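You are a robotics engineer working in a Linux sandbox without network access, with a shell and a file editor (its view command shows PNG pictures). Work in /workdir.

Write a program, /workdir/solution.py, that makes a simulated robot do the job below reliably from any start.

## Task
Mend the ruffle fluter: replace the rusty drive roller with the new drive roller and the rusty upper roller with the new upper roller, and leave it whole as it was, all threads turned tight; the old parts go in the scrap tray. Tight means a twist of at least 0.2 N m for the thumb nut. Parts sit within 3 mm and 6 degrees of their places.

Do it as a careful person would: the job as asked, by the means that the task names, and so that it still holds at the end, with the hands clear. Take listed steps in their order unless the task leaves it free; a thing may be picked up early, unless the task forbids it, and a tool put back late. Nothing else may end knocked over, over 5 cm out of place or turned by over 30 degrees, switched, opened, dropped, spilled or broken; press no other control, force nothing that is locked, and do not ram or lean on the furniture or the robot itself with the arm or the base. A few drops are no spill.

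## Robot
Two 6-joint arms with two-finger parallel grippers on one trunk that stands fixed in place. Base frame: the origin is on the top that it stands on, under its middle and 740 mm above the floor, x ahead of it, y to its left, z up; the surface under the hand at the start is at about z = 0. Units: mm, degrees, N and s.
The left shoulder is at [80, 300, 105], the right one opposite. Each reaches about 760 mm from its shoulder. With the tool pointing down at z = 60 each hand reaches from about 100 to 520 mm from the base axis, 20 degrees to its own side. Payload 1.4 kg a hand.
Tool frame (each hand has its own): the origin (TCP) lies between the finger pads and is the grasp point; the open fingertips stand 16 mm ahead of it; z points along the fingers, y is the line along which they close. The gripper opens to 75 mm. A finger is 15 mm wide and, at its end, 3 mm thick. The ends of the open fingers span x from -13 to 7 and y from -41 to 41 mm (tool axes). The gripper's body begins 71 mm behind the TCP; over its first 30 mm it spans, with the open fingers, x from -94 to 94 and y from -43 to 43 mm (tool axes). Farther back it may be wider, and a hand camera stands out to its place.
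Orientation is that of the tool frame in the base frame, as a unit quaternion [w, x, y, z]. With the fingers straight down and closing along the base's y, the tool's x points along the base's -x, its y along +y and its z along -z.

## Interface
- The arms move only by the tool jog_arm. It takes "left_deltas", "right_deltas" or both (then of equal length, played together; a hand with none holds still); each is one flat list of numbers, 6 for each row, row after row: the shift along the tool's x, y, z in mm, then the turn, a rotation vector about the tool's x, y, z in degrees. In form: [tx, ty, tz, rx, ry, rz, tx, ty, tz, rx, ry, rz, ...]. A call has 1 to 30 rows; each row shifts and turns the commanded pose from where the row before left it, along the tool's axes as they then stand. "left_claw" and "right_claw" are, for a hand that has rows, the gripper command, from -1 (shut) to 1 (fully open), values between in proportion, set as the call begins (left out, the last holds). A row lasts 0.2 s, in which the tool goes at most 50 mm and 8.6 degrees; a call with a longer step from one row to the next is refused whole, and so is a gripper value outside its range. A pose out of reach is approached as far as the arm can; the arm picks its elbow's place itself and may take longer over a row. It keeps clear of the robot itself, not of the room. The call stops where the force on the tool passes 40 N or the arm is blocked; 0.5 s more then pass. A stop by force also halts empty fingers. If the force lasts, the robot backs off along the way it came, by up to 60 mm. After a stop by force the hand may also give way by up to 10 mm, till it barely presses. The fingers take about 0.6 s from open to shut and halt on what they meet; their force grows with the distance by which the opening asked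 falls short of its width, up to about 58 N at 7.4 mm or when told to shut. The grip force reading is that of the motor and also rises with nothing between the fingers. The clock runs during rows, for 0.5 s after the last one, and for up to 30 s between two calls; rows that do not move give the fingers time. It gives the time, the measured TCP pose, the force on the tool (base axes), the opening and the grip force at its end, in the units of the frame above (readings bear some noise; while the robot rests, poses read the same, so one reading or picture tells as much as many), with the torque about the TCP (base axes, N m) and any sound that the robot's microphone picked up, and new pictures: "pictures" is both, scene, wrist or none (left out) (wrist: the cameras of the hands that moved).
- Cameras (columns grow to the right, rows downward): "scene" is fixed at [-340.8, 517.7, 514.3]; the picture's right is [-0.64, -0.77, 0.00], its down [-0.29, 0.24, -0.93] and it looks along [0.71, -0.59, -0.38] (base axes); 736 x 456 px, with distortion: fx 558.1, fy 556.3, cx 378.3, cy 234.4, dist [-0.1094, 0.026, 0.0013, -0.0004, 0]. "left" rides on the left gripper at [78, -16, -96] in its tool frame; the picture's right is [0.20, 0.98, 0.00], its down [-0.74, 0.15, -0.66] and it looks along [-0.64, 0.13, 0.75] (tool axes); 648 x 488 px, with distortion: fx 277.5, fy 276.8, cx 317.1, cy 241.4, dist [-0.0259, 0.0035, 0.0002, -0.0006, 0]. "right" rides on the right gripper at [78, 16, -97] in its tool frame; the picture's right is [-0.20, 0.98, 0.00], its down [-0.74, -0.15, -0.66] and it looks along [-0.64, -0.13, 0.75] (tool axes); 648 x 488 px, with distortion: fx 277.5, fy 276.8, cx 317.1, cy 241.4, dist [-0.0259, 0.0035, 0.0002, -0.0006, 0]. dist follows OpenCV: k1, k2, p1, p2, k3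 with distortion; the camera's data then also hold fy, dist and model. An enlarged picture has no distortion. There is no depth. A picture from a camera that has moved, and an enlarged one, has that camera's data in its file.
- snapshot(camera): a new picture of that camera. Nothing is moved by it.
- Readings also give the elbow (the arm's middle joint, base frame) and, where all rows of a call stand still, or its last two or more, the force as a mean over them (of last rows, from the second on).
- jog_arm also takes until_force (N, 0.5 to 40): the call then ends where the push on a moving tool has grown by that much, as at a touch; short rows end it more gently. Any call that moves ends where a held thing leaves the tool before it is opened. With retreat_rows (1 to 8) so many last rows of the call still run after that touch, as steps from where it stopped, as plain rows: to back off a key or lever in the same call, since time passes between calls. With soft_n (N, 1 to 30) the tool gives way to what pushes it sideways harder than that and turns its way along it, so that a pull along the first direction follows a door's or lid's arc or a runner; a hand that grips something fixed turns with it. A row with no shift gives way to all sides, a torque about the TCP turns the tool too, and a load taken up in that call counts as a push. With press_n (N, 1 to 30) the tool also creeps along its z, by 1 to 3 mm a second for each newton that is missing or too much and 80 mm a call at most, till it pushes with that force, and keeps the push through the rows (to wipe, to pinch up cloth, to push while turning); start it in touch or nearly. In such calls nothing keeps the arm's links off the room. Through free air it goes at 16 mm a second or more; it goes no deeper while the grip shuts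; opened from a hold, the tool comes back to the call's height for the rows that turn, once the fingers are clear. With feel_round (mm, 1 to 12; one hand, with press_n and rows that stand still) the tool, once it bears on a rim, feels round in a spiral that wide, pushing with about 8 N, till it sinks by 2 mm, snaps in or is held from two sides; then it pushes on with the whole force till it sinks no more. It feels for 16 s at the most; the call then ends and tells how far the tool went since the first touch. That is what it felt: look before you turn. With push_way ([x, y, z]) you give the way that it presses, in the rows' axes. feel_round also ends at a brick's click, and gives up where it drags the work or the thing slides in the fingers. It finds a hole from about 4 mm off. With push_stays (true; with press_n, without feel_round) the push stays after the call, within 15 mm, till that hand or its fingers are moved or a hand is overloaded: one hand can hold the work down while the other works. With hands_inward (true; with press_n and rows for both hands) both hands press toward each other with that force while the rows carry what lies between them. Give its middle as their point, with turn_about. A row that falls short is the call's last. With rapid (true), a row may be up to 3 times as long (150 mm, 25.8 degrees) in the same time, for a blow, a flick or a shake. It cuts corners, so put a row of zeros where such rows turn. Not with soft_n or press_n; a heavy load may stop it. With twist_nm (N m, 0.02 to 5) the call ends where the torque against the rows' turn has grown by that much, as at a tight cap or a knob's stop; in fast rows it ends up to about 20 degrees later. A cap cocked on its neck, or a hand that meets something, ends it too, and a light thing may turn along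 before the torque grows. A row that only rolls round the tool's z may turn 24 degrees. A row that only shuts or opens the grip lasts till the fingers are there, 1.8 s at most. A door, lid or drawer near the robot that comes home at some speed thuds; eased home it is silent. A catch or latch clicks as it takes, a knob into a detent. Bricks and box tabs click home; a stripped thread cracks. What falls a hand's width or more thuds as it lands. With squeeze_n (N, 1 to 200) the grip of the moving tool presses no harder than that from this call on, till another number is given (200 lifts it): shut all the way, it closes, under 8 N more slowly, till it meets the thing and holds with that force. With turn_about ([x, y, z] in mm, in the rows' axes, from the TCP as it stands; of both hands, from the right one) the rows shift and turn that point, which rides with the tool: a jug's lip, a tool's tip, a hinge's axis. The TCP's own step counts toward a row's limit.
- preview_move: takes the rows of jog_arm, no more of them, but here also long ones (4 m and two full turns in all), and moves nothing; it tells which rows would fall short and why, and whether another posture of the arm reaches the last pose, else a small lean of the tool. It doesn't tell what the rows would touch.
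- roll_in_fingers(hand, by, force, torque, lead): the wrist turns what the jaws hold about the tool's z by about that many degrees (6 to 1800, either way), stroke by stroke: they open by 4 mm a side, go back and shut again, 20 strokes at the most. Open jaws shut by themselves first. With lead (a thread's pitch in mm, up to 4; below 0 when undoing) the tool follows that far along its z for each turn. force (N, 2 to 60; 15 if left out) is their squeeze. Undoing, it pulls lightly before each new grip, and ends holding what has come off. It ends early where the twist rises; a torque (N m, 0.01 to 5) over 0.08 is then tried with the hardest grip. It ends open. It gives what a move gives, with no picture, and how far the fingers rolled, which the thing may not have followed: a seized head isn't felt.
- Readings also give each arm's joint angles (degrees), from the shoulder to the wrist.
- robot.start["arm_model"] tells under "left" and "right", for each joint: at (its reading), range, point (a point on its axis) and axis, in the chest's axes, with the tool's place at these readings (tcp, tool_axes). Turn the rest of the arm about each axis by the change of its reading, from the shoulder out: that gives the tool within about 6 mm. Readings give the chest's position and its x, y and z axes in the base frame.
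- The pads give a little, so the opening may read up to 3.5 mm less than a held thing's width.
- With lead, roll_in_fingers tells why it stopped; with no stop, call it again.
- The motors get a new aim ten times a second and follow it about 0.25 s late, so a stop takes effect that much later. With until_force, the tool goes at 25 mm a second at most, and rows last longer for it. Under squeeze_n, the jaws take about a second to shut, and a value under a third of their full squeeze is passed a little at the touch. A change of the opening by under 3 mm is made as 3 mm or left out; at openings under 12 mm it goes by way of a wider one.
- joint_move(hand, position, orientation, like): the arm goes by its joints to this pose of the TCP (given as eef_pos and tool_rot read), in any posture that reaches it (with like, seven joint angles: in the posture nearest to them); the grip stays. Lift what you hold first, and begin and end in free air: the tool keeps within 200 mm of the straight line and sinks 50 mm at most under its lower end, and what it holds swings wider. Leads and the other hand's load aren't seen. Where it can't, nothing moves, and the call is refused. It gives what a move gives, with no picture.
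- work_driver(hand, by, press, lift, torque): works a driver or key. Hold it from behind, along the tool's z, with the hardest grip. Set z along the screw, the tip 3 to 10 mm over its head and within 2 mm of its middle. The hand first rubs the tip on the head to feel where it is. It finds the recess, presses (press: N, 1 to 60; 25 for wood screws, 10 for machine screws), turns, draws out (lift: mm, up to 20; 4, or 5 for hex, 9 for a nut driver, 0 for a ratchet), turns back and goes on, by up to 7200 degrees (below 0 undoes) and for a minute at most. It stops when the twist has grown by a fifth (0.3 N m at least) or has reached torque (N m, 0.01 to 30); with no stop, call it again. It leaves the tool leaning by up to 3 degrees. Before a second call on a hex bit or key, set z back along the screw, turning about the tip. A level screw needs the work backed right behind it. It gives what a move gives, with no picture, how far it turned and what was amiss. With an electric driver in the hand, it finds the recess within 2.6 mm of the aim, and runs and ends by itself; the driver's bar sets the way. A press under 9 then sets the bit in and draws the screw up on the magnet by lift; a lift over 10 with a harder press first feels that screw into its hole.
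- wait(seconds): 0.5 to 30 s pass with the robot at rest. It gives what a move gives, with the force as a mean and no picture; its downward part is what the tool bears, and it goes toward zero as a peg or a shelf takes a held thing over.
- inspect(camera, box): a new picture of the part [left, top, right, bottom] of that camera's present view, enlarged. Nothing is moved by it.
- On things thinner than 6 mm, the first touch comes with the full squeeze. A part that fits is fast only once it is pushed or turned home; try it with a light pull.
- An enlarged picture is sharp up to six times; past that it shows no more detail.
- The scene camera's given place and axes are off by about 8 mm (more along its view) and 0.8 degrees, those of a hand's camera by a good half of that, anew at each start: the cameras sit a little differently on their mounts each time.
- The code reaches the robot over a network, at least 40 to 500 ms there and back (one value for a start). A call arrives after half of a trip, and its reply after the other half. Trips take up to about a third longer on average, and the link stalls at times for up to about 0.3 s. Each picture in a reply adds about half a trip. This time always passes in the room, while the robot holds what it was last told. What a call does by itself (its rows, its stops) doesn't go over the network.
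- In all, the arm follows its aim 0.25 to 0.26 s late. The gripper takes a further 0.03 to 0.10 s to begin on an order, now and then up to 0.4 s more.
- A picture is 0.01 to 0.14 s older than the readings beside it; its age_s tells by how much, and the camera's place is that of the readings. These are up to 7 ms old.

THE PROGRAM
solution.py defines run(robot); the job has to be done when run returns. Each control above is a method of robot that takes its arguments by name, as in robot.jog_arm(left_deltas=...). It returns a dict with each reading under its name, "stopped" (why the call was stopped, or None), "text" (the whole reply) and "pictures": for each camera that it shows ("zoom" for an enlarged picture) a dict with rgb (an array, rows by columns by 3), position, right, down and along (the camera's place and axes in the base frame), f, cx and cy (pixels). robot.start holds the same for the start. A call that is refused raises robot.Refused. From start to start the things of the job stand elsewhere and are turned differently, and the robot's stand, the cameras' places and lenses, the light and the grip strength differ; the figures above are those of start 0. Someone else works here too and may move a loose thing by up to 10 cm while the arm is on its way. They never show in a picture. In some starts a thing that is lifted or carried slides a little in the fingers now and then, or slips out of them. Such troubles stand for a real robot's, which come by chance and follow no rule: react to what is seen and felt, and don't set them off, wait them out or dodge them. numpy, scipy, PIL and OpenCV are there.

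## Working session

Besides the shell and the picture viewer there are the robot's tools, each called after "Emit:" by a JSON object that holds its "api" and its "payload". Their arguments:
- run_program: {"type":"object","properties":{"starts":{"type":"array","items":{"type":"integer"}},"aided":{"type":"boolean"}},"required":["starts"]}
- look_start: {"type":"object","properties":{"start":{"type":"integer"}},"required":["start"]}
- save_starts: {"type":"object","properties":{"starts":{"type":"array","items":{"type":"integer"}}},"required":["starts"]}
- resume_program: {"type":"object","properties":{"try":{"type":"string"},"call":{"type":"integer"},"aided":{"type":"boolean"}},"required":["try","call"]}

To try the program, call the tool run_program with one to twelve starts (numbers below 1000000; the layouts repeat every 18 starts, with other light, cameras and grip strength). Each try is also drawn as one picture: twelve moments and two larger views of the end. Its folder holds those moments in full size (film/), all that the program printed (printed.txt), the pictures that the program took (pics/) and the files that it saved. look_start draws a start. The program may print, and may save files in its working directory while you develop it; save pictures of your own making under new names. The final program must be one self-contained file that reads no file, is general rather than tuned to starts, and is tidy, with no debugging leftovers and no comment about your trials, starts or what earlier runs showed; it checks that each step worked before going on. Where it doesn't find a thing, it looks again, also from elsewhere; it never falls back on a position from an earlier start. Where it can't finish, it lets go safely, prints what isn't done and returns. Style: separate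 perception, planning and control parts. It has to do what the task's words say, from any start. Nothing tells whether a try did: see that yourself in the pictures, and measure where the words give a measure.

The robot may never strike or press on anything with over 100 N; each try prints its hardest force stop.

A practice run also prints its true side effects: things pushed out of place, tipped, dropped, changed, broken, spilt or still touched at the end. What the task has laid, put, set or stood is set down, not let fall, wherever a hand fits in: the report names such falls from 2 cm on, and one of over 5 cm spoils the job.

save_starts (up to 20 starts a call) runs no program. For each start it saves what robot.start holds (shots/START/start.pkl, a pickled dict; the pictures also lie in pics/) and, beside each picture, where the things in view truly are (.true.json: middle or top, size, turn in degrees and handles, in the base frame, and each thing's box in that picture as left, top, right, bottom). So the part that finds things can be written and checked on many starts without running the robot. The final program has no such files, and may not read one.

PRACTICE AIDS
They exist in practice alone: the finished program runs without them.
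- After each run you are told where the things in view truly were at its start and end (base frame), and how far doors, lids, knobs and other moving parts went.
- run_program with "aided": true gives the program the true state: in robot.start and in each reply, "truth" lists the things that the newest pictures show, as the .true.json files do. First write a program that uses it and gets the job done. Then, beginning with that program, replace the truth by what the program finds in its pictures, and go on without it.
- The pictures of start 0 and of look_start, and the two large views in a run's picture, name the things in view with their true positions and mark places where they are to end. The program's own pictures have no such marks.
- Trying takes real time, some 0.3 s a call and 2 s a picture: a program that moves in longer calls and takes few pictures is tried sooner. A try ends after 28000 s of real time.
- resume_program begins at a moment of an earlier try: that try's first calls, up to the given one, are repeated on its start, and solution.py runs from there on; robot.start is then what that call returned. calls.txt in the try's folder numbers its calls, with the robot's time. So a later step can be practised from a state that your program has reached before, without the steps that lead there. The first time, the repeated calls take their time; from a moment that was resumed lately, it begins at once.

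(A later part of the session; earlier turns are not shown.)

```bash
cd /workdir; cat src/i_job.py
```

```text
# ================================================================ control: the job

# Readings in N m: the 0.2 asked for plus the wrist's friction, which has to do where the fingers slip, and with a margin.
LEAST_TWIST, FIRM_TWIST = 0.33, 0.42
ATTEMPTS = 12


class Job:
    def __init__(self, robot):
        self.robot, self.scene = robot, Scene()
        self.arms = [Arm(robot, hand, self.scene) for hand in ("left", "right")]
        self.planner = Planner(self.scene, self.arms)
        self.busy = None
        # A ValueError comes of a fit or a solution that has degenerated.
        self.setbacks = (Trouble, robot.Refused, ValueError)

    def steps(self):
        """What is to be done, in order. Each step starts from how things stand, so it can be tried again."""
        scene = self.scene
        return [("find the fluter", self.find_fluter),
                ("find the new rollers and the tray", self.survey),
                *[(f"take off the {part.name}", partial(self.take_off, part)) for part in (*scene.nuts, scene.yoke)],
                *[(f"scrap the {part.name}", partial(self.scrap, part))
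                  for part in (scene.rusty_upper, scene.rusty_drive)],
                *[(f"fit the {part.name}", partial(self.fit, part)) for part in (scene.new_drive, scene.new_upper)],
                ("fit the yoke", self.fit_yoke),
                *[(f"screw on the {nut.name}", partial(self.screw_on, nut)) for nut in scene.nuts],
                ("check the work", self.check)]

    def insist(self, step):
        """Tries a step till it works, freeing the hand after each failure and taking stock after several."""
        for attempt in range(ATTEMPTS):
            try:
                if attempt:
                    self.free_hand()
                if attempt % 4 == 3:
                    self.take_stock()
                return step()
            except self.setbacks:
                if attempt == ATTEMPTS - 1:
                    raise

    def free_hand(self):
        """Leaves the working hand empty, open and clear; what it still holds is set down."""
        arm = self.busy
        if arm is None:
            return
        arm.back_off()
        for part in [thing for thing in self.scene.things if thing.holder]:
            if arm.holds(part):
                self.put_aside(arm, part)
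            elif not part.is_at(part.last_rest, 10, 90):
                part.redo = True
            part.lose()
        if arm.opening < EMPTY_OPENING:
            arm.rise(20)
        arm.grip(max(arm.opening, 38))
        arm.rise(np.clip(CRUISE_HEIGHT - arm.tool[2, 3], 0, 60))

    # ---- sharing the bench

    def withdraw(self, arm):
        arm.travel(arm.leaned(arm.belief.robot_frame @ hand_down((270, 400 * arm.side, CRUISE_HEIGHT))))

    def use(self, arm):
        """One arm works at a time; the other waits at its side."""
        if self.busy not in (None, arm):
            self.withdraw(self.busy)
        self.busy = arm

    def leave(self):
        self.free_hand()
        self.use(None)

    # ---- finding things

    def find_fluter(self):
        for arm in self.arms:
            arm.belief = Belief(arm.chain, np.eye(4))
            calibrated = arm.eye.calibrate()
            self.withdraw(arm)
            if not calibrated and not arm.eye.calibrate():
                raise Trouble(f"the {arm.hand} camera does not show its fingers")
        for arm in self.arms:
            self.use(arm)
            for x, y, toward in ((290, 20, -45), (250, 100, -20), (250, -60, -70), (330, 60, -70)):
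                arm.travel(arm.leaned(hand_down((x, y * arm.side, 200), 0, 15, toward * arm.side)))
                if arm.eye.find_fluter():
                    break
            else:
                raise Trouble("the fluter is not to be seen")
            for yaw in (-10, -80):
                self.overlook(arm, yaw)
                arm.eye.anchor()

    def overlook(self, arm, yaw=-10):
        """Takes a hand to where its camera shows the whole fluter."""
        arm.travel(arm.leaned(hand_down((0, 30 * arm.side, 185), yaw * arm.side)))

    def survey(self):
        scene = self.scene
        for stand, side in ((scene.tray, -1), (scene.cradle, 1)):
            self.search(stand, flat(0, 280 * side))
        for roller in (scene.new_drive, scene.new_upper):
            self.search(roller, scene.cradle.pose)

    def look_for(self, thing, arm, tool, doubt):
        """Looks for a lost thing from a tool pose. Returns the bench point of a glimpse of it, if there was any."""
        self.use(arm)
        if all(other.holder is not arm for other in self.scene.things):
            arm.grip(FULL_OPENING)
        arm.travel(tool)
        return arm.eye.sight(thing, doubt)

    def search(self, thing, clue):
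        """Looks for a thing from one place after another, and follows a glimpse up with a better look.

        At first only a very good fit is trusted.
        """
        thing.clue = clue
        for count, lookout in enumerate(self.planner.lookouts(apply(clue, thing.middle))):
            doubt = max(0.07, 0.2 - 0.04 * count)
            glimpse = self.look_for(thing, *lookout, doubt)
            if thing.clue is not None and glimpse is not None:
                for better in islice(self.planner.lookouts(glimpse), 1):
                    self.look_for(thing, *better, doubt)
            if thing.clue is None:
                return
        thing.depth = LEAFLET_DEPTH + 100
        raise Trouble(f"the {thing.name} is not to be seen")

    def locate(self, thing):
        """Finds a thing again if it has been lost, and first whatever it lay in."""
        if thing.clue is not None:
            stand = self.scene.stand_of(thing)
            if stand:
                self.search(stand, stand.pose)
            self.search(thing, thing.clue)

    def take_stock(self):
        """Looks again at every loose thing, in case one has been moved into the way."""
        for thing in self.scene.known():
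            if thing not in self.scene.fluter():
                with suppress(Trouble):
                    self.search(thing, thing.pose)

    def expect(self, arm, thing, *looseness):
        """Makes sure by a look that a thing is where it is believed to be, unless a search has just shown that."""
        if not arm.eye.spot(thing, *looseness) and not thing.stayed:
            thing.lose()
            raise Trouble(f"the {thing.name} is not where it was")

    # ---- handling

    def check_held(self, arm, part):
        if not arm.holds(part):
            raise Trouble(f"the {part.name} is not in the hand")

    def reach_for(self, part, goals):
        """Brings the open fingers round a part. Returns the plan for taking it toward one of the goals."""
        plan = self.planner.transfer(part, goals)
        arm, mounted = plan.arm, part in self.scene.fluter()
        self.use(arm)
        arm.grip(plan.opening)
        arm.travel(arm.leaned(raised(part.pose @ plan.grasp, max(45, 20 + clear_height(part, part.pose)))))
        for looseness in ((5, 3), (2, 1)):
            if mounted:
                arm.eye.anchor()
            self.expect(arm, part, *(part.leeway_at_home if mounted else looseness))
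            arm.settle(part.pose @ plan.grasp, 1.5, 1 if looseness[0] > 2 else 4)
        part.stayed = False
        if arm.miss(part.pose @ plan.grasp) > 3.5:
            arm.balks.append(part.pose @ plan.grasp)
            raise Trouble(f"the {arm.hand} hand does not get to the {part.name}")
        return plan

    def lift(self, arm, part):
        arm.rise(max(clear_height(part, part.pose) + 3, 15), 8)
        self.check_held(arm, part)

    def pick(self, part, goals):
        """Ends holding a part with a grip that suits one of the goals. Returns the plan for getting there."""
        part.redo = False
        for _ in range(5):
            self.locate(part)
            plan = self.reach_for(part, goals)
            arm = plan.arm
            if isinstance(part, Nut) and part in self.scene.fluter():
                self.unscrew(arm, part, plan.grasp)
            else:
                arm.grip(0)
                part.holder, part.grip = arm, inverse(plan.grasp)
                self.check_held(arm, part)
            self.lift(arm, part)
            if plan.final:
                return plan
            self.set_down(arm, part, plan.goal)
            part.lose()
        raise Trouble(f"the {part.name} cannot be gripped as it has to be")

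    def hover(self, arm, part, where):
        """Carries a held part to a pose in free air. Tells whether it was seen how it lies in the hand there."""
        self.use(arm)
        arm.travel(arm.holding(part, where))
        self.check_held(arm, part)
        return arm.eye.gauge(part)

    def lower(self, arm, part, goal):
        """Lowers a held part toward a pose till something stops it. Returns how far above the pose it is then."""
        top = part.pose[2, 3] - goal[2, 3]
        while top > -15:
            arm.move(arm.holding(part, raised(goal, top - 10)), 3.5, touching=True)
            top, before = part.pose[2, 3] - goal[2, 3], top
            if top > before - 5.5:
                break
        self.check_held(arm, part)
        return top

    def feel_for(self, arm, part, goal):
        """Slides a part that has come down on a rim to its place, and then round that. Tells whether it sank in."""
        level = part.pose[2, 3]
        arm.nudge(pose((0, 0, -3)))
        for aim in [np.zeros(2)] + [1.5 * turn((0, 0, angle))[:2, 0] for angle in range(0, 360, 60)]:
            for _ in range(4):
                miss = goal[:2, 3] + aim - part.pose[:2, 3]
                if np.linalg.norm(miss) < 0.5:
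                    break
                arm.nudge(flat(*unit(miss) * np.clip(1.5 * np.linalg.norm(miss), 1.4, 2.5)))
                if part.pose[2, 3] < level - 1.2:
                    return True
                if arm.strain > 24:
                    return False
        return False

    def let_go(self, arm, part, where):
        arm.relax()
        part.put(where)
        part.stayed = part.askew = False
        arm.grip(opening_for(part) - 2)
        arm.rise(max(45, 20 + clear_height(part, where)))

    def set_down(self, arm, part, goal):
        """Lowers a held part till its support stops it, and lets go. If it is not seen to stay there, it is lost."""
        self.hover(arm, part, raised(goal, 25))
        arm.move(arm.holding(part, raised(goal, 8)), 6)
        if self.lower(arm, part, goal) > 10:
            arm.balks.append(goal @ inverse(part.grip))
            raise Trouble(f"the {part.name} does not get down")
        self.let_go(arm, part, goal)
        if not arm.eye.spot(part, 5, 3, doubt=0.15):
            part.lose()

    def put_aside(self, arm, part):
        """Gets a held part out of the hand, feeling for the bench from well above."""
        goal = self.planner.refuge(arm, part)
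        self.lift(arm, part)
        self.hover(arm, part, raised(goal, 40))
        self.lower(arm, part, goal)
        self.let_go(arm, part, part.pose)

    def lower_in(self, arm, part, goal):
        """Lowers a held part toward its place in the fluter. Returns how far above it the part has stopped.

        A nut stops on its thread or, little higher, on top of its stud; which it is shows in how it lines up.
        """
        top = self.lower(arm, part, goal)
        if isinstance(part, Nut) and -4 < top < 10 and arm.eye.anchor() and arm.eye.gauge(part):
            where = arm.eye.slid_to(part.pose, goal[2, 3])
            if np.linalg.norm(where[:3, 3] - goal[:3, 3]) > 1.9 or part.pose[2, 3] > goal[2, 3] + 2.8:
                where = arm.eye.slid_to(part.pose, STUD_TOP)
            part.grip = inverse(arm.tool) @ where
        return part.pose[2, 3] - goal[2, 3]

    def seat(self, arm, part, goal):
        """Brings a held part over its place in the fluter and eases it in.

        Where a roller comes down on a post, the torque tells with which end, and the next try is aimed away from that.
        """
        above = raised(goal, clear_height(part, goal))
        self.hover(arm, part, raised(above, 22))
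        aside = np.eye(4)
        for _ in range(5):
            arm.move(arm.holding(part, aside @ raised(above, 4)))
            arm.eye.anchor()
            self.check_held(arm, part)
            if not arm.eye.gauge(part) or self.planner.reachable_with(arm, part, [goal]) is None:
                raise Trouble(f"the {part.name} lies badly in the hand")
            arm.settle(arm.holding(part, aside @ above), 0.8, 6)
            top = self.lower_in(arm, part, aside @ goal)
            if isinstance(part, Roller) and top > part.entry - 8:
                aside = flat(0, -0.8 * np.sign(arm.steady_torque()[0] - 0.05)) @ aside
            else:
                for _ in range(3):
                    if top < part.play / 2 or not self.feel_for(arm, part, goal):
                        break
                    top = self.lower_in(arm, part, goal)
            if top < part.play and part.is_at(goal, 7, 8):
                return
            arm.relax()
        raise Trouble(f"the {part.name} does not go into its place")

    # ---- thumb nuts

    def swing(self, arm, nut, tool, start, end, rise, pace=15, **options):
        """Swings the tool about the nut's stud from one angle to another, so many degrees in a row."""
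        angles = np.linspace(start, end, int(abs(end - start) / pace) + 2)[1:]
        return arm.sweep([turned_about(nut.home[:2, 3], tool, angle, rise) for angle in angles], rapid=True, **options)

    def regrip(self, arm, nut, tool, start, end, look):
        """Lets go of a nut on its stud and swings back for another stroke; tool is the grasp at its seat."""
        arm.grip(60)
        self.swing(arm, nut, tool, start, end, nut.pose[2, 3] - PLATE_TOP)
        if look:
            arm.eye.anchor()
            arm.eye.spot(nut, 0.2, 0.1, 1.0)
        arm.settle(turned_about(nut.home[:2, 3], tool, end, nut.pose[2, 3] - PLATE_TOP), 1.5 if look else 3, 2)
        arm.grip(0)
        self.check_held(arm, nut)

    def pulls_off(self, arm):
        """Tries a gripped nut with a pull, and tells whether it came along."""
        before = arm.tool
        arm.rise(15, 8, touching=True)
        if arm.tool[2, 3] - before[2, 3] > 6:
            return True
        arm.relax()
        return False

    def unscrew(self, arm, nut, grasp):
        """Turns the nut between the open fingers till a pull lifts it off its stud. Ends holding it."""
        tool = pose(nut.home[:3, 3], nut.pose[:3, :3]) @ grasp
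        low, high = stroke_limits(arm, nut.home[:2, 3], tool)
        arm.grip(0)
        start = 0
        for stroke in range(40):
            height = min(THREAD_LENGTH, nut.pose[2, 3] - PLATE_TOP + PITCH * (high - start) / 360)
            self.swing(arm, nut, tool, start, high, height + 2, touching=True)
            self.check_held(arm, nut)
            nut.put(pose(nut.home[:3, 3] + (0, 0, height), nut.pose[:3, :3]))
            if height > THREAD_LENGTH - 1.2 * PITCH and self.pulls_off(arm):
                nut.holder, nut.grip = arm, inverse(grasp)
                return self.check_held(arm, nut)
            start = low
            self.regrip(arm, nut, tool, high, low, stroke % 4 == 0)
        raise Trouble(f"the {nut.name} does not come off")

    def tighten(self, arm, nut):
        """Turns a gripped nut on by small steps. Tells whether the twist shows that it is tight."""
        twists = []
        for _ in range(16):
            arm.nudge(turned_about(nut.home[:2, 3], np.eye(4), -2))
            twists.append(arm.steady_torque()[2])
            if twists[-1] >= FIRM_TWIST:
                return True
        return np.median(twists[-5:]) >= LEAST_TWIST

    def screw_down(self, arm, nut, grasp):
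        """Runs a gripped nut down its stud till the twist rises, then tightens it with a fresh grip."""
        seated = nut.home @ flat(0, 0, 0, yaw_of(nut.pose))
        held, tool = seated @ inverse(nut.pose) @ arm.tool, seated @ grasp
        nut.put(raised(seated, np.clip(nut.pose[2, 3] - PLATE_TOP, 0, THREAD_LENGTH)))
        low, high = stroke_limits(arm, nut.home[:2, 3], tool)
        start = 0
        for stroke in range(40):
            height = nut.pose[2, 3] - PLATE_TOP
            press = 4 if height > THREAD_LENGTH - PITCH else 1
            stopped = self.swing(arm, nut, tool if stroke else held, start, low, height - press,
                                 8 if height < PITCH else 15, touching=True, twist_nm=0.2)
            end = (yaw_of(arm.tool) - yaw_of(tool) + 180) % 360 - 180
            nut.put(raised(nut.pose, -min(height, PITCH * (start - end) / 360)))
            start = high / 2 if stopped else high
            self.regrip(arm, nut, tool, end, start, stopped or stroke % 4 == 2)
            if stopped and self.tighten(arm, nut):
                return self.let_go(arm, nut, nut.pose)
        raise Trouble(f"the {nut.name} does not get tight")

    # ---- steps

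    def take_off(self, part):
        self.locate(part)
        if self.scene.frame.covers(part.centre):
            plan = self.pick(part, [self.planner.parking_place(part)])
            self.set_down(plan.arm, part, plan.goal)
            self.locate(part)
        if self.scene.frame.covers(part.centre):
            raise Trouble(f"the {part.name} is still on the fluter")

    def in_tray(self, roller):
        self.locate(self.scene.tray)
        self.locate(roller)
        return all(self.scene.tray.covers(corner) and corner[2] < 60 for corner in roller.corners(-10))

    def scrap(self, roller):
        tray = self.scene.tray
        if not self.in_tray(roller) or roller.redo:
            plan = self.pick(roller, self.planner.tray_places(roller))
            self.hover(plan.arm, roller, raised(plan.goal, 120))
            if not plan.arm.eye.spot(tray, 5, 2, doubt=0.2):
                self.search(tray, tray.pose)
            goal = self.planner.reachable_with(plan.arm, roller, self.planner.tray_places(roller))
            self.set_down(plan.arm, roller, plan.goal if goal is None else goal)
        if not self.in_tray(roller):
            raise Trouble(f"the {roller.name} is not in the tray")

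    def check_seat(self, arm, part):
        arm.eye.anchor()
        if not arm.eye.spot(part, 1, 0.5, 1.0, 0.7):
            self.search(part, part.pose)
        if not part.is_at(part.home, 2.5, 2.5):
            part.askew = part.redo = True
            raise Trouble(f"the {part.name} does not sit in its place")

    def fit(self, part):
        self.locate(part)
        if part.redo or not part.is_at(part.home, 2.5, 2.5):
            plan = self.pick(part, [part.home])
            self.seat(plan.arm, part, plan.goal)
            self.let_go(plan.arm, part, plan.goal)
            self.check_seat(plan.arm, part)

    def fit_yoke(self):
        """The yoke may catch part way down a stud, which only a look from the side shows."""
        yoke = self.scene.yoke
        self.fit(yoke)
        self.overlook(self.busy)
        self.busy.eye.anchor(without=yoke)
        self.expect(self.busy, yoke, 1, 0.5, 2.5, 2)
        if yoke.pose[2, 3] > POST_TOP + 1.6:
            yoke.askew = yoke.redo = True
            raise Trouble("the yoke hangs on a stud")

    def screw_on(self, nut):
        self.locate(nut)
        if nut in self.scene.fluter() and not nut.redo:
            plan = self.reach_for(nut, [nut.home])
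            plan.arm.grip(0)
        else:
            plan = self.pick(nut, [nut.home])
            self.seat(plan.arm, nut, raised(plan.goal, THREAD_LENGTH))
        self.screw_down(plan.arm, nut, plan.grasp)
        self.check_seat(plan.arm, nut)

    def check(self):
        """A last look at the tray, in case its load has been moved."""
        for roller in (self.scene.rusty_upper, self.scene.rusty_drive):
            roller.lose()
            self.scrap(roller)
        self.leave()
```

```bash
cd /workdir; cat src/g_plan.py src/d_scene.py
```

```text
# ================================================================ planning: grips, strokes and free places

Plan = namedtuple("Plan", "arm grasp opening goal final")
MAST_RADIUS, ARM_FOOT_RADIUS = 38, 55
CARES = (1, 0.5, 0.2, 0, -0.5)


def turned_about(axis, tool, degrees, rise=0.0):
    """A tool pose turned about the upright line through a point."""
    return flat(axis[0], axis[1], rise, degrees) @ flat(-axis[0], -axis[1]) @ tool


def opening_for(part, care=1):
    return part.widths[0] + (20 if care >= 0.5 else 11)


def stroke_limits(arm, axis, tool):
    """How far, clockwise and anticlockwise, the tool can swing about a stud."""
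    limits = []
    for way in (-1, 1):
        degrees = 30
        while degrees < 90 and arm.reaches(turned_about(axis, tool, way * (degrees + 10), 6), 4):
            degrees += 10
        limits.append(way * degrees)
    return limits


def wrist_turn(arm, tool):
    return abs((yaw_of(tool) - arm.bearing(tool[:3, 3]) + 180) % 360 - 180)


def cant_of(tool):
    """How far from level the jaws close."""
    return np.degrees(np.arcsin(min(1, abs(tool[2, 1]))))


def clear_height(part, where):
    """How far a part has to rise straight up from a pose before it is free of the fluter."""
    in_fluter = np.linalg.norm(where[:2, 3] - part.home[:2, 3]) < 15
    return max(0, part.home[2, 3] + part.entry + 5 - where[2, 3]) if in_fluter else 0


class Planner:
    """Chooses hands, grasps and places. Where no choice leaves full room to spare, it makes do with less care."""

    def __init__(self, scene, arms):
        self.scene, self.arms = scene, arms

    def nearest_arms(self, *places):
        return sorted(self.arms, key=lambda arm: sum(np.square(place[:2] - arm.foot[:2]).sum() for place in places))

    def robot_body(self, berth=0):
        """The mast and the arms' feet, with a berth round them."""
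        mast = peg(*self.arms[0].belief.robot_frame[:2, 3], (0, 300), 2 * (MAST_RADIUS + berth), "black")
        return [mast] + [peg(*arm.foot[:2], (0, 300), 2 * (ARM_FOOT_RADIUS + berth), "black") for arm in self.arms]

    # ---- grasps

    def has_room(self, tool, opening, obstacles, care):
        """Whether the hand keeps clear as it comes down to a pose; more room is asked for far from the fingertips."""
        local = hand_points(opening)
        wanted = 1 + 0.12 * max(care, 0) * np.hypot(local[:, 0], 16 - local[:, 2]) + 10 * min(care, 0)
        for height in (0, 15, 30, 50):
            points = apply(raised(tool, height), local)
            if gaps(points, self.robot_body()).min() < max(4 * care, -2):
                return False
            if (np.minimum(points[:, 2], gaps(points, obstacles)) < wanted).any():
                return False
        return True

    def handiest(self, arm, part, poses, grasp, care):
        """Of poses of a part, that in which the arm holds it so with the least turned wrist and the most level jaws.

        None if it can do so in none of them.
        """
        obstacles = self.scene.solids_besides([part])
        for where in sorted(poses, key=lambda where: wrist_turn(arm, where @ grasp) + 4 * cant_of(where @ grasp)):
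            tool = where @ grasp
            lean = angle_between(tool[:3, 2], np.array([0, 0, -1.0]))
            if lean > (27 if clear_height(part, where) else 52) or cant_of(tool) > 29 - 14.5 * care:
                continue
            if wrist_turn(arm, tool) > 130 or arm.has_balked_near(tool):
                continue
            margin, rise = max(1.5, 3 + 3 * care), max(15, clear_height(part, where))
            if arm.reaches(tool, margin) and arm.reaches(raised(tool, rise), margin):
                own = [] if part.holder else placed(part.solids, where)
                if self.has_room(tool, opening_for(part, care), obstacles + own, care):
                    return where
        return None

    def transfer(self, part, goals):
        """The first move that takes a part toward one of the goals; the nearer arm and the best grasp come first."""
        for care in CARES:
            plan = self._route(part, goals, care)
            if plan:
                return plan
        self.forget_balks()
        raise Trouble(f"no hand can take the {part.name} where it has to go")

    def _route(self, part, goals, care):
        """Searches back from the goals, through places where the grip can be changed, to where the part is."""
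        grasps = part.grasps()
        holds = [(arm, index) for arm in self.nearest_arms(part.centre, goals[0][:3, 3]) for index in range(len(grasps))]
        stations = [[part.pose], goals]

        @lru_cache(None)
        def held_at(station, arm, index):
            poses = [twin for where in stations[station] for twin in part.twins(where)]
            return self.handiest(arm, part, poses, grasps[index], care)

        def link(start, end):
            return next((hold for hold in holds if held_at(start, *hold) is not None
                         and held_at(end, *hold) is not None), None)

        queue = [1]
        for end in queue:
            hold = link(0, end)
            if hold:
                offset = inverse(part.pose) @ held_at(0, *hold)
                return Plan(hold[0], offset @ grasps[hold[1]], opening_for(part, care),
                            held_at(end, *hold) @ inverse(offset), end == 1)
            if all(held_at(0, *hold) is None for hold in holds):
                return None
            if end == 1:
                stations += [[where] for where in self.resting_places(part, part.ways_to_leave())]
            queue += [start for start in range(2, len(stations)) if start not in queue and link(start, end)]
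        return None

    def reachable_with(self, arm, part, goals, cares=CARES):
        """The first of the goals that a held part can be taken to as it lies in the hand; None if there is none."""
        for care in cares:
            for goal in goals:
                where = self.handiest(arm, part, part.twins(goal), inverse(part.grip), care)
                if where is not None:
                    return where
        self.forget_balks()
        return None

    def refuge(self, arm, part):
        """Where a held part can be set down, even if it is not known well how it lies in the hand."""
        came_from = [] if clear_height(part, part.last_rest) else [part.last_rest]
        ways = part.ways_to_leave() + [part.resting(yaw, turn_of(part.pose)) for yaw in COMPASS]
        places = self.resting_places(part, ways, grid((-115, -170), (100, -100, 0, 200, -200)))
        goal = self.reachable_with(arm, part, came_from + places, (*CARES, -3))
        if goal is None:
            raise Trouble(f"there is no place to set the {part.name} down")
        return goal

    def forget_balks(self):
        """When nothing else is left, what failed once is worth another try."""
        for arm in self.arms:
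            arm.balks.clear()

    # ---- places

    def free_places(self, part, way, wishes, obstacles, berth):
        """For each wish, a roomy pose near it, on the robot's side of the fluter, of a part that lies in a given way.

        Each pose comes with how much room there is round it.
        """
        ticks = [np.linspace(low, high, 2 + int((high - low) / 25)) for low, high in zip(part.low, part.high)]
        body = np.unique(np.round(apply(way, grid(*ticks)) * (1, 1, 0) + (0, 0, 3)), axis=0)
        places = grid(range(-190, -70, 10), range(-280, 281, 10), 0)
        room = gaps((places[:, None] + body).reshape(-1, 3), obstacles + self.robot_body(berth))
        room = np.minimum(room.reshape(len(places), -1).min(1), 35)
        chosen = [np.argmax(room - 0.1 * np.linalg.norm(places[:, :2] - wish, axis=1)) for wish in wishes]
        return [(flat(*places[index]) @ way, room[index]) for index in dict.fromkeys(chosen)]

    def parking_place(self, part):
        """Where the yoke or a nut waits while the rollers are changed, leaving room for those still to come."""
        middle = self.arms[0].belief.robot_frame[1, 3] / 2
        places, obstacles = {}, self.scene.solids(self.scene.known())
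        for other in (self.scene.yoke, *self.scene.nuts):
            if other is part or other in self.scene.fluter():
                wish = (-115, middle + 1.9 * other.home[1, 3])
                places[other] = self.free_places(other, other.resting(), [wish], obstacles, 78)[0][0]
                obstacles += placed(other.solids, places[other])
        return places[part]

    def resting_places(self, part, ways, wishes=((-115, 100), (-115, -100))):
        """Poses in which a part can be left for a while, lying in one of the given ways."""
        obstacles = self.scene.solids_besides([part])
        poses = [where for way in ways for where, room in self.free_places(part, way, wishes, obstacles, 50) if room > 15]
        if isinstance(part, Roller):
            poses += self.tray_places(part)
        return poses

    def tray_places(self, roller):
        """The rollers lie side by side in the tray, slanted so that the wrist has turn to spare."""
        tray = self.scene.tray
        along = tray.pose @ (HALF_TURN if abs(yaw_of(tray.pose)) > 90 else np.eye(4)) @ flat(0, 0, 4, -15)
        others = self.scene.solids_besides([roller, tray])
        line = np.array([(0, y, 14) for y in range(-90, 91, 15)])
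        places = [along @ flat(x * (-1 if roller.drive else 1), 0) for x in (32, -32, 55, -55, 0)]
        places.sort(key=lambda place: -min(gaps(apply(place, line), others).min(), 35))
        return [places[0] @ way for way in roller.ways_to_lie()]

    def lookouts(self, near):
        """Arms and tool poses for looking at a bench point from several sides, then round it, then all over the bench."""
        aims = [(near[0] + x, near[1] + y, aside) for x, y, aside in (
            (0, 0, 0), (0, 0, 60), (0, 0, -60), (0, 130, 20), (0, -130, -20), (-100, 0, 40), (100, 0, -40))]
        aims += [(x, side * y, side * aside) for side in (1, -1)
                 for x, y, aside in ((-130, 90, 0), (-60, 250, 0), (40, 330, 20), (80, 90, -50))]
        for x, y, aside in aims:
            point = np.array([x, y, 20])
            for arm in self.nearest_arms(point):
                tool = self._lookout(arm, point, aside)
                if tool is not None and self.has_room(tool, FULL_OPENING, [], 1):
                    yield arm, tool
                    break

    def _lookout(self, arm, point, aside):
        """A tool pose that has a point in the part of the camera's view which the fingers leave free."""
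        tool = hand_down((point[0], point[1], 190), arm.bearing(point) + aside, 8)
        for _ in range(2):
            camera, ray = tool @ inverse(arm.eye.mount), tool[:3, :3] @ turn((0, -19, 0))[:, 2]
            target = camera[:3, 3] + ray * (point[2] - camera[2, 3]) / ray[2]
            try:
                tool = arm.leaned(hand_down(tool[:3, 3] + (point - target) * (1, 1, 0), arm.bearing(point) + aside, 8))
            except Trouble:
                return None
        return tool


# ================================================================ perception: the things of the job

HALF_TURN = flat(0, 0, 0, 180)
COMPASS = range(0, 360, 45)
GOOD_FIT = 0.5
# From about here on stands the leaflet, whose drawings look like parts.
LEAFLET_DEPTH = 425


class Thing:
    """Something on the bench and where it is believed to be (None: not seen yet).

    While it is lost, its clue is the pose to begin looking at, and its depth is how far from the robot it is
    looked for. It has stayed if it was then found where it had been, is askew if it was found propped on
    something, and is to be redone if it fell from the hand or did not sit right when it was fitted.

    Parts also tell their widths to grip, their entry (the way down from first touch to home) and the play in that.
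    """
    material, area, good_fit = "black", 20000, GOOD_FIT
    leeway_at_home, seesaw_tilts = (0.7, 0.3), (-16, -8, 8, 16)

    def __init__(self, name, solids, home=None):
        self.name, self.solids, self.home = name, solids, home
        corners = np.vstack([corners_of(solid) for solid in solids])
        self.low, self.high = corners.min(0), corners.max(0)
        self.middle, self.size = (self.low + self.high) / 2, np.linalg.norm(self.high - self.low)
        self.holder, self.grip, self.last_rest = None, None, home
        self.clue, self.depth = None, LEAFLET_DEPTH
        self.stayed = self.askew = self.redo = False

    @property
    def pose(self):
        return self.holder.tool @ self.grip if self.holder else self.last_rest

    @property
    def centre(self):
        return apply(self.pose, self.middle)

    def put(self, where):
        self.holder, self.grip, self.last_rest, self.clue = None, None, where, None

    def lose(self):
        self.clue, self.holder, self.grip = self.pose, None, None

    def corners(self, margin=0, where=None):
        return apply(self.pose if where is None else where, box_corners(self.low - margin, self.high + margin))

    def covers(self, point, margin=0):
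        """Whether a point is straight over or under it."""
        local = apply(inverse(self.pose), point)
        return (np.abs(local - self.middle) < (self.high - self.low) / 2 + margin)[:2].all()

    def twins(self, where):
        """The poses that look the same."""
        return [where, where @ HALF_TURN]

    def misfit(self, goal):
        """How far it is from a pose: mm and degrees."""
        offset = min((inverse(twin) @ self.pose for twin in self.twins(goal)), key=angle_of)
        return np.linalg.norm(offset[:3, 3]), angle_of(offset)

    def is_at(self, goal, shift, degrees):
        return np.less(self.misfit(goal), (shift, degrees)).all()

    def bottom(self, where):
        return min(bottom_of(solid) for solid in placed(self.solids, where))

    def resting(self, yaw=0.0, tilt=(0, 0, 0)):
        """Its pose, so turned, when it rests on the bench with its middle over the origin."""
        where = flat(0, 0, 0, yaw) @ pose(rotation=turn(tilt)) @ pose(-self.middle)
        return raised(where, -self.bottom(where))

    def ways_to_lie(self):
        """How it may be found, if a patch of its colour runs along y."""
        return [self.resting()]

    def ways_to_leave(self):
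        """How it may be set down for a change of grip."""
        return [flat(0, 0, 0, yaw) @ self.ways_to_lie()[0] for yaw in COMPASS]


class Stand(Thing):
    """Something that parts lie in."""

    def __init__(self, name, solids, material, area):
        super().__init__(name, solids)
        self.material, self.area = material, area

    def ways_to_lie(self):
        return [self.resting(0), self.resting(90)]


class Yoke(Thing):
    material, area = "red", 5000
    widths, entry, play = (16,), STUD_TOP - POST_TOP, 4

    def __init__(self):
        super().__init__("yoke", yoke_shape(), flat(0, 0, POST_TOP))

    def grasps(self):
        """Tool poses that take it, in its own frame; the best come first."""
        return [hand_down((0, 0, 18.5), 90, lean) @ pose((0, 0, -6)) for lean in (5, 10, 15, 20, 25, -5, -15)]


class Nut(Thing):
    material, area = "brass", 750
    widths, entry, play = (25.5, 13), STUD_TOP - PLATE_TOP, 3.5
    leeway_at_home, seesaw_tilts = (0.3, 0.1, 2.0), ()
    LEANING, LYING, TOPPLING = 38, 75, 115

    def __init__(self, side):
        super().__init__(side + " thumb nut", nut_shape(), flat(*STUDS[side], PLATE_TOP))

    def put(self, where):
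        """On its stud, only its height is open to question."""
        super().put(where)
        if self.is_at(self.home, THREAD_LENGTH + 2, 5) and np.linalg.norm((where - self.home)[:2, 3]) < 4:
            self.last_rest = pose((*self.home[:2, 3], where[2, 3]), where[:3, :3])

    def twins(self, where):
        return [where @ flat(0, 0, 0, yaw) for yaw in range(0, 360, 15)]

    def misfit(self, goal):
        return np.linalg.norm(self.pose[:3, 3] - goal[:3, 3]), angle_between(self.pose[:3, 2], goal[:3, 2])

    def ways_to_lie(self):
        return [self.resting(), self.resting(0, (0, 180, 0)), *self._tilted(self.LYING, self.LEANING)]

    def ways_to_leave(self):
        return [self.resting(), *self._tilted(self.LYING, self.TOPPLING)]

    def _tilted(self, *tilts):
        return [self.resting(yaw, (0, tilt, 0)) for tilt in tilts for yaw in COMPASS]

    def grasps(self):
        """Grasps from above, for turning it; then slanted ones on its head and its stem, for when it has toppled."""
        straight = [hand_down((0, 0, 29), 0, lean) @ pose((-0.5, 0, -11.5)) for lean in (3, 6, 9, 12, 15, 20)]
        slants = [(29, lean) for lean in (42, -30, 47, 36, -35, 60, -60, 75, -75, 90, -90, 105, -105, 120, -120)]
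        slants += [(8, lean) for lean in (-140, 155, -150, 148, -135, 165, -165)]
        return straight + [pose((0, 0, z), turn((0, -lean, 0))) @ hand_down((0, 0, 8)) for z, lean in slants]


class Roller(Thing):
    area, widths, play = 4500, (28,), 5.5

    def __init__(self, rusty, drive):
        self.material, self.drive = "rust" if rusty else "steel", drive
        knob = ("rusty knob" if rusty else "black") if drive else None
        name = ("rusty " if rusty else "new ") + ("drive roller" if drive else "upper roller")
        super().__init__(name, roller_shape(self.material, knob), flat(0, 0, 52 if drive else 80))
        self.entry = POST_TOP + self.widths[0] / 2 - self.home[2, 3]
        if not rusty:
            self.good_fit, self.last_rest = 0.33, None

    def put(self, where):
        """How it is rolled about its axis does not matter."""
        super().put(self._rolled(where, np.degrees(np.arctan2(where[2, 0], where[2, 2]))))

    def _rolled(self, where, degrees):
        return where @ pose(rotation=turn((0, degrees, 0)))

    def twins(self, where):
        ways_round = [where] if self.drive else [where, where @ HALF_TURN]
        return [self._rolled(way, degrees) for way in ways_round for degrees in (0, -16, 16)]

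    def misfit(self, goal):
        tilt = min(angle_between(self.pose[:3, 1], twin[:3, 1]) for twin in self.twins(goal))
        return np.linalg.norm(self.pose[:3, 3] - goal[:3, 3]), tilt

    def ways_to_lie(self):
        """The knob props up one end of a drive roller."""
        return [self.resting(yaw, (-3.4, 0, 0)) for yaw in (0, 180)] if self.drive else [self.resting()]

    def grasps(self):
        """The shallow grasps leave room for the hand to lean aside, away from something tall."""
        return [hand_down((0, shift, 0), yaw, lean) @ pose((0, 0, -back))
                for back in (6, 11.5) for shift in (0, -20, 20) for lean in (10, 14, 18, 22, 3) for yaw in (90, -90)]


class Scene:
    def __init__(self):
        self.frame = Thing("frame", frame_shape(), np.eye(4))
        self.tray = Stand("scrap tray", tray_shape(), "blue", 55000)
        self.cradle = Stand("cradle", cradle_shape(), "wood", 25000)
        self.yoke, self.nuts = Yoke(), [Nut(side) for side in STUDS]
        self.rusty_drive, self.rusty_upper = Roller(True, True), Roller(True, False)
        self.new_drive, self.new_upper = Roller(False, True), Roller(False, False)
        self.things = [self.frame, self.tray, self.cradle, self.yoke, *self.nuts,
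                       self.rusty_drive, self.rusty_upper, self.new_drive, self.new_upper]

    def known(self):
        return [thing for thing in self.things if thing.pose is not None and thing.clue is None]

    def fluter(self):
        """The frame and the parts that sit in it."""
        return [thing for thing in self.known()
                if thing.home is not None and not thing.holder and thing.is_at(thing.home, 8, 5)]

    def stand_of(self, part):
        """The tray or the cradle, if a part last lay in it."""
        for stand in (self.tray, self.cradle):
            if stand.pose is not None and part.last_rest is not None and part is not stand:
                if stand.covers(apply(part.last_rest, part.middle)):
                    return stand
        return None

    def haunts(self, thing):
        """Poses in which a lost thing is likely to be, in groups that one picture can show."""
        groups = [[where] for where in (thing.last_rest, thing.clue, thing.home) if where is not None]
        if thing in (self.new_drive, self.new_upper):
            groups += [[self.cradle.pose @ flat(x, 0, 35, yaw) for yaw in (0, 180)[:1 + thing.drive]] for x in (-40, 40)]
        return groups

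    def supports(self):
        """What a part may come to lie on, and how high above the foot of that."""
        levels = ((self.frame, BASE_TOP), (self.frame, POST_TOP), (self.yoke, 14), (self.tray, 4), (self.cradle, 8),
                  (self.cradle, 25))
        return [(thing, height) for thing, height in levels if thing in self.known()]

    def update(self, thing, where):
        """Notes where a thing rests; what lies in it has moved along."""
        for part in self.things:
            if self.stand_of(part) is thing and not part.holder:
                motions = [twin @ inverse(thing.pose) for twin in thing.twins(where)]
                part.last_rest = min(motions, key=angle_of) @ part.last_rest
        thing.put(where)

    def solids(self, things):
        return [solid for thing in things for solid in placed(thing.solids, thing.pose)]

    def solids_besides(self, things):
        return self.solids([thing for thing in self.known() if thing not in things])
```

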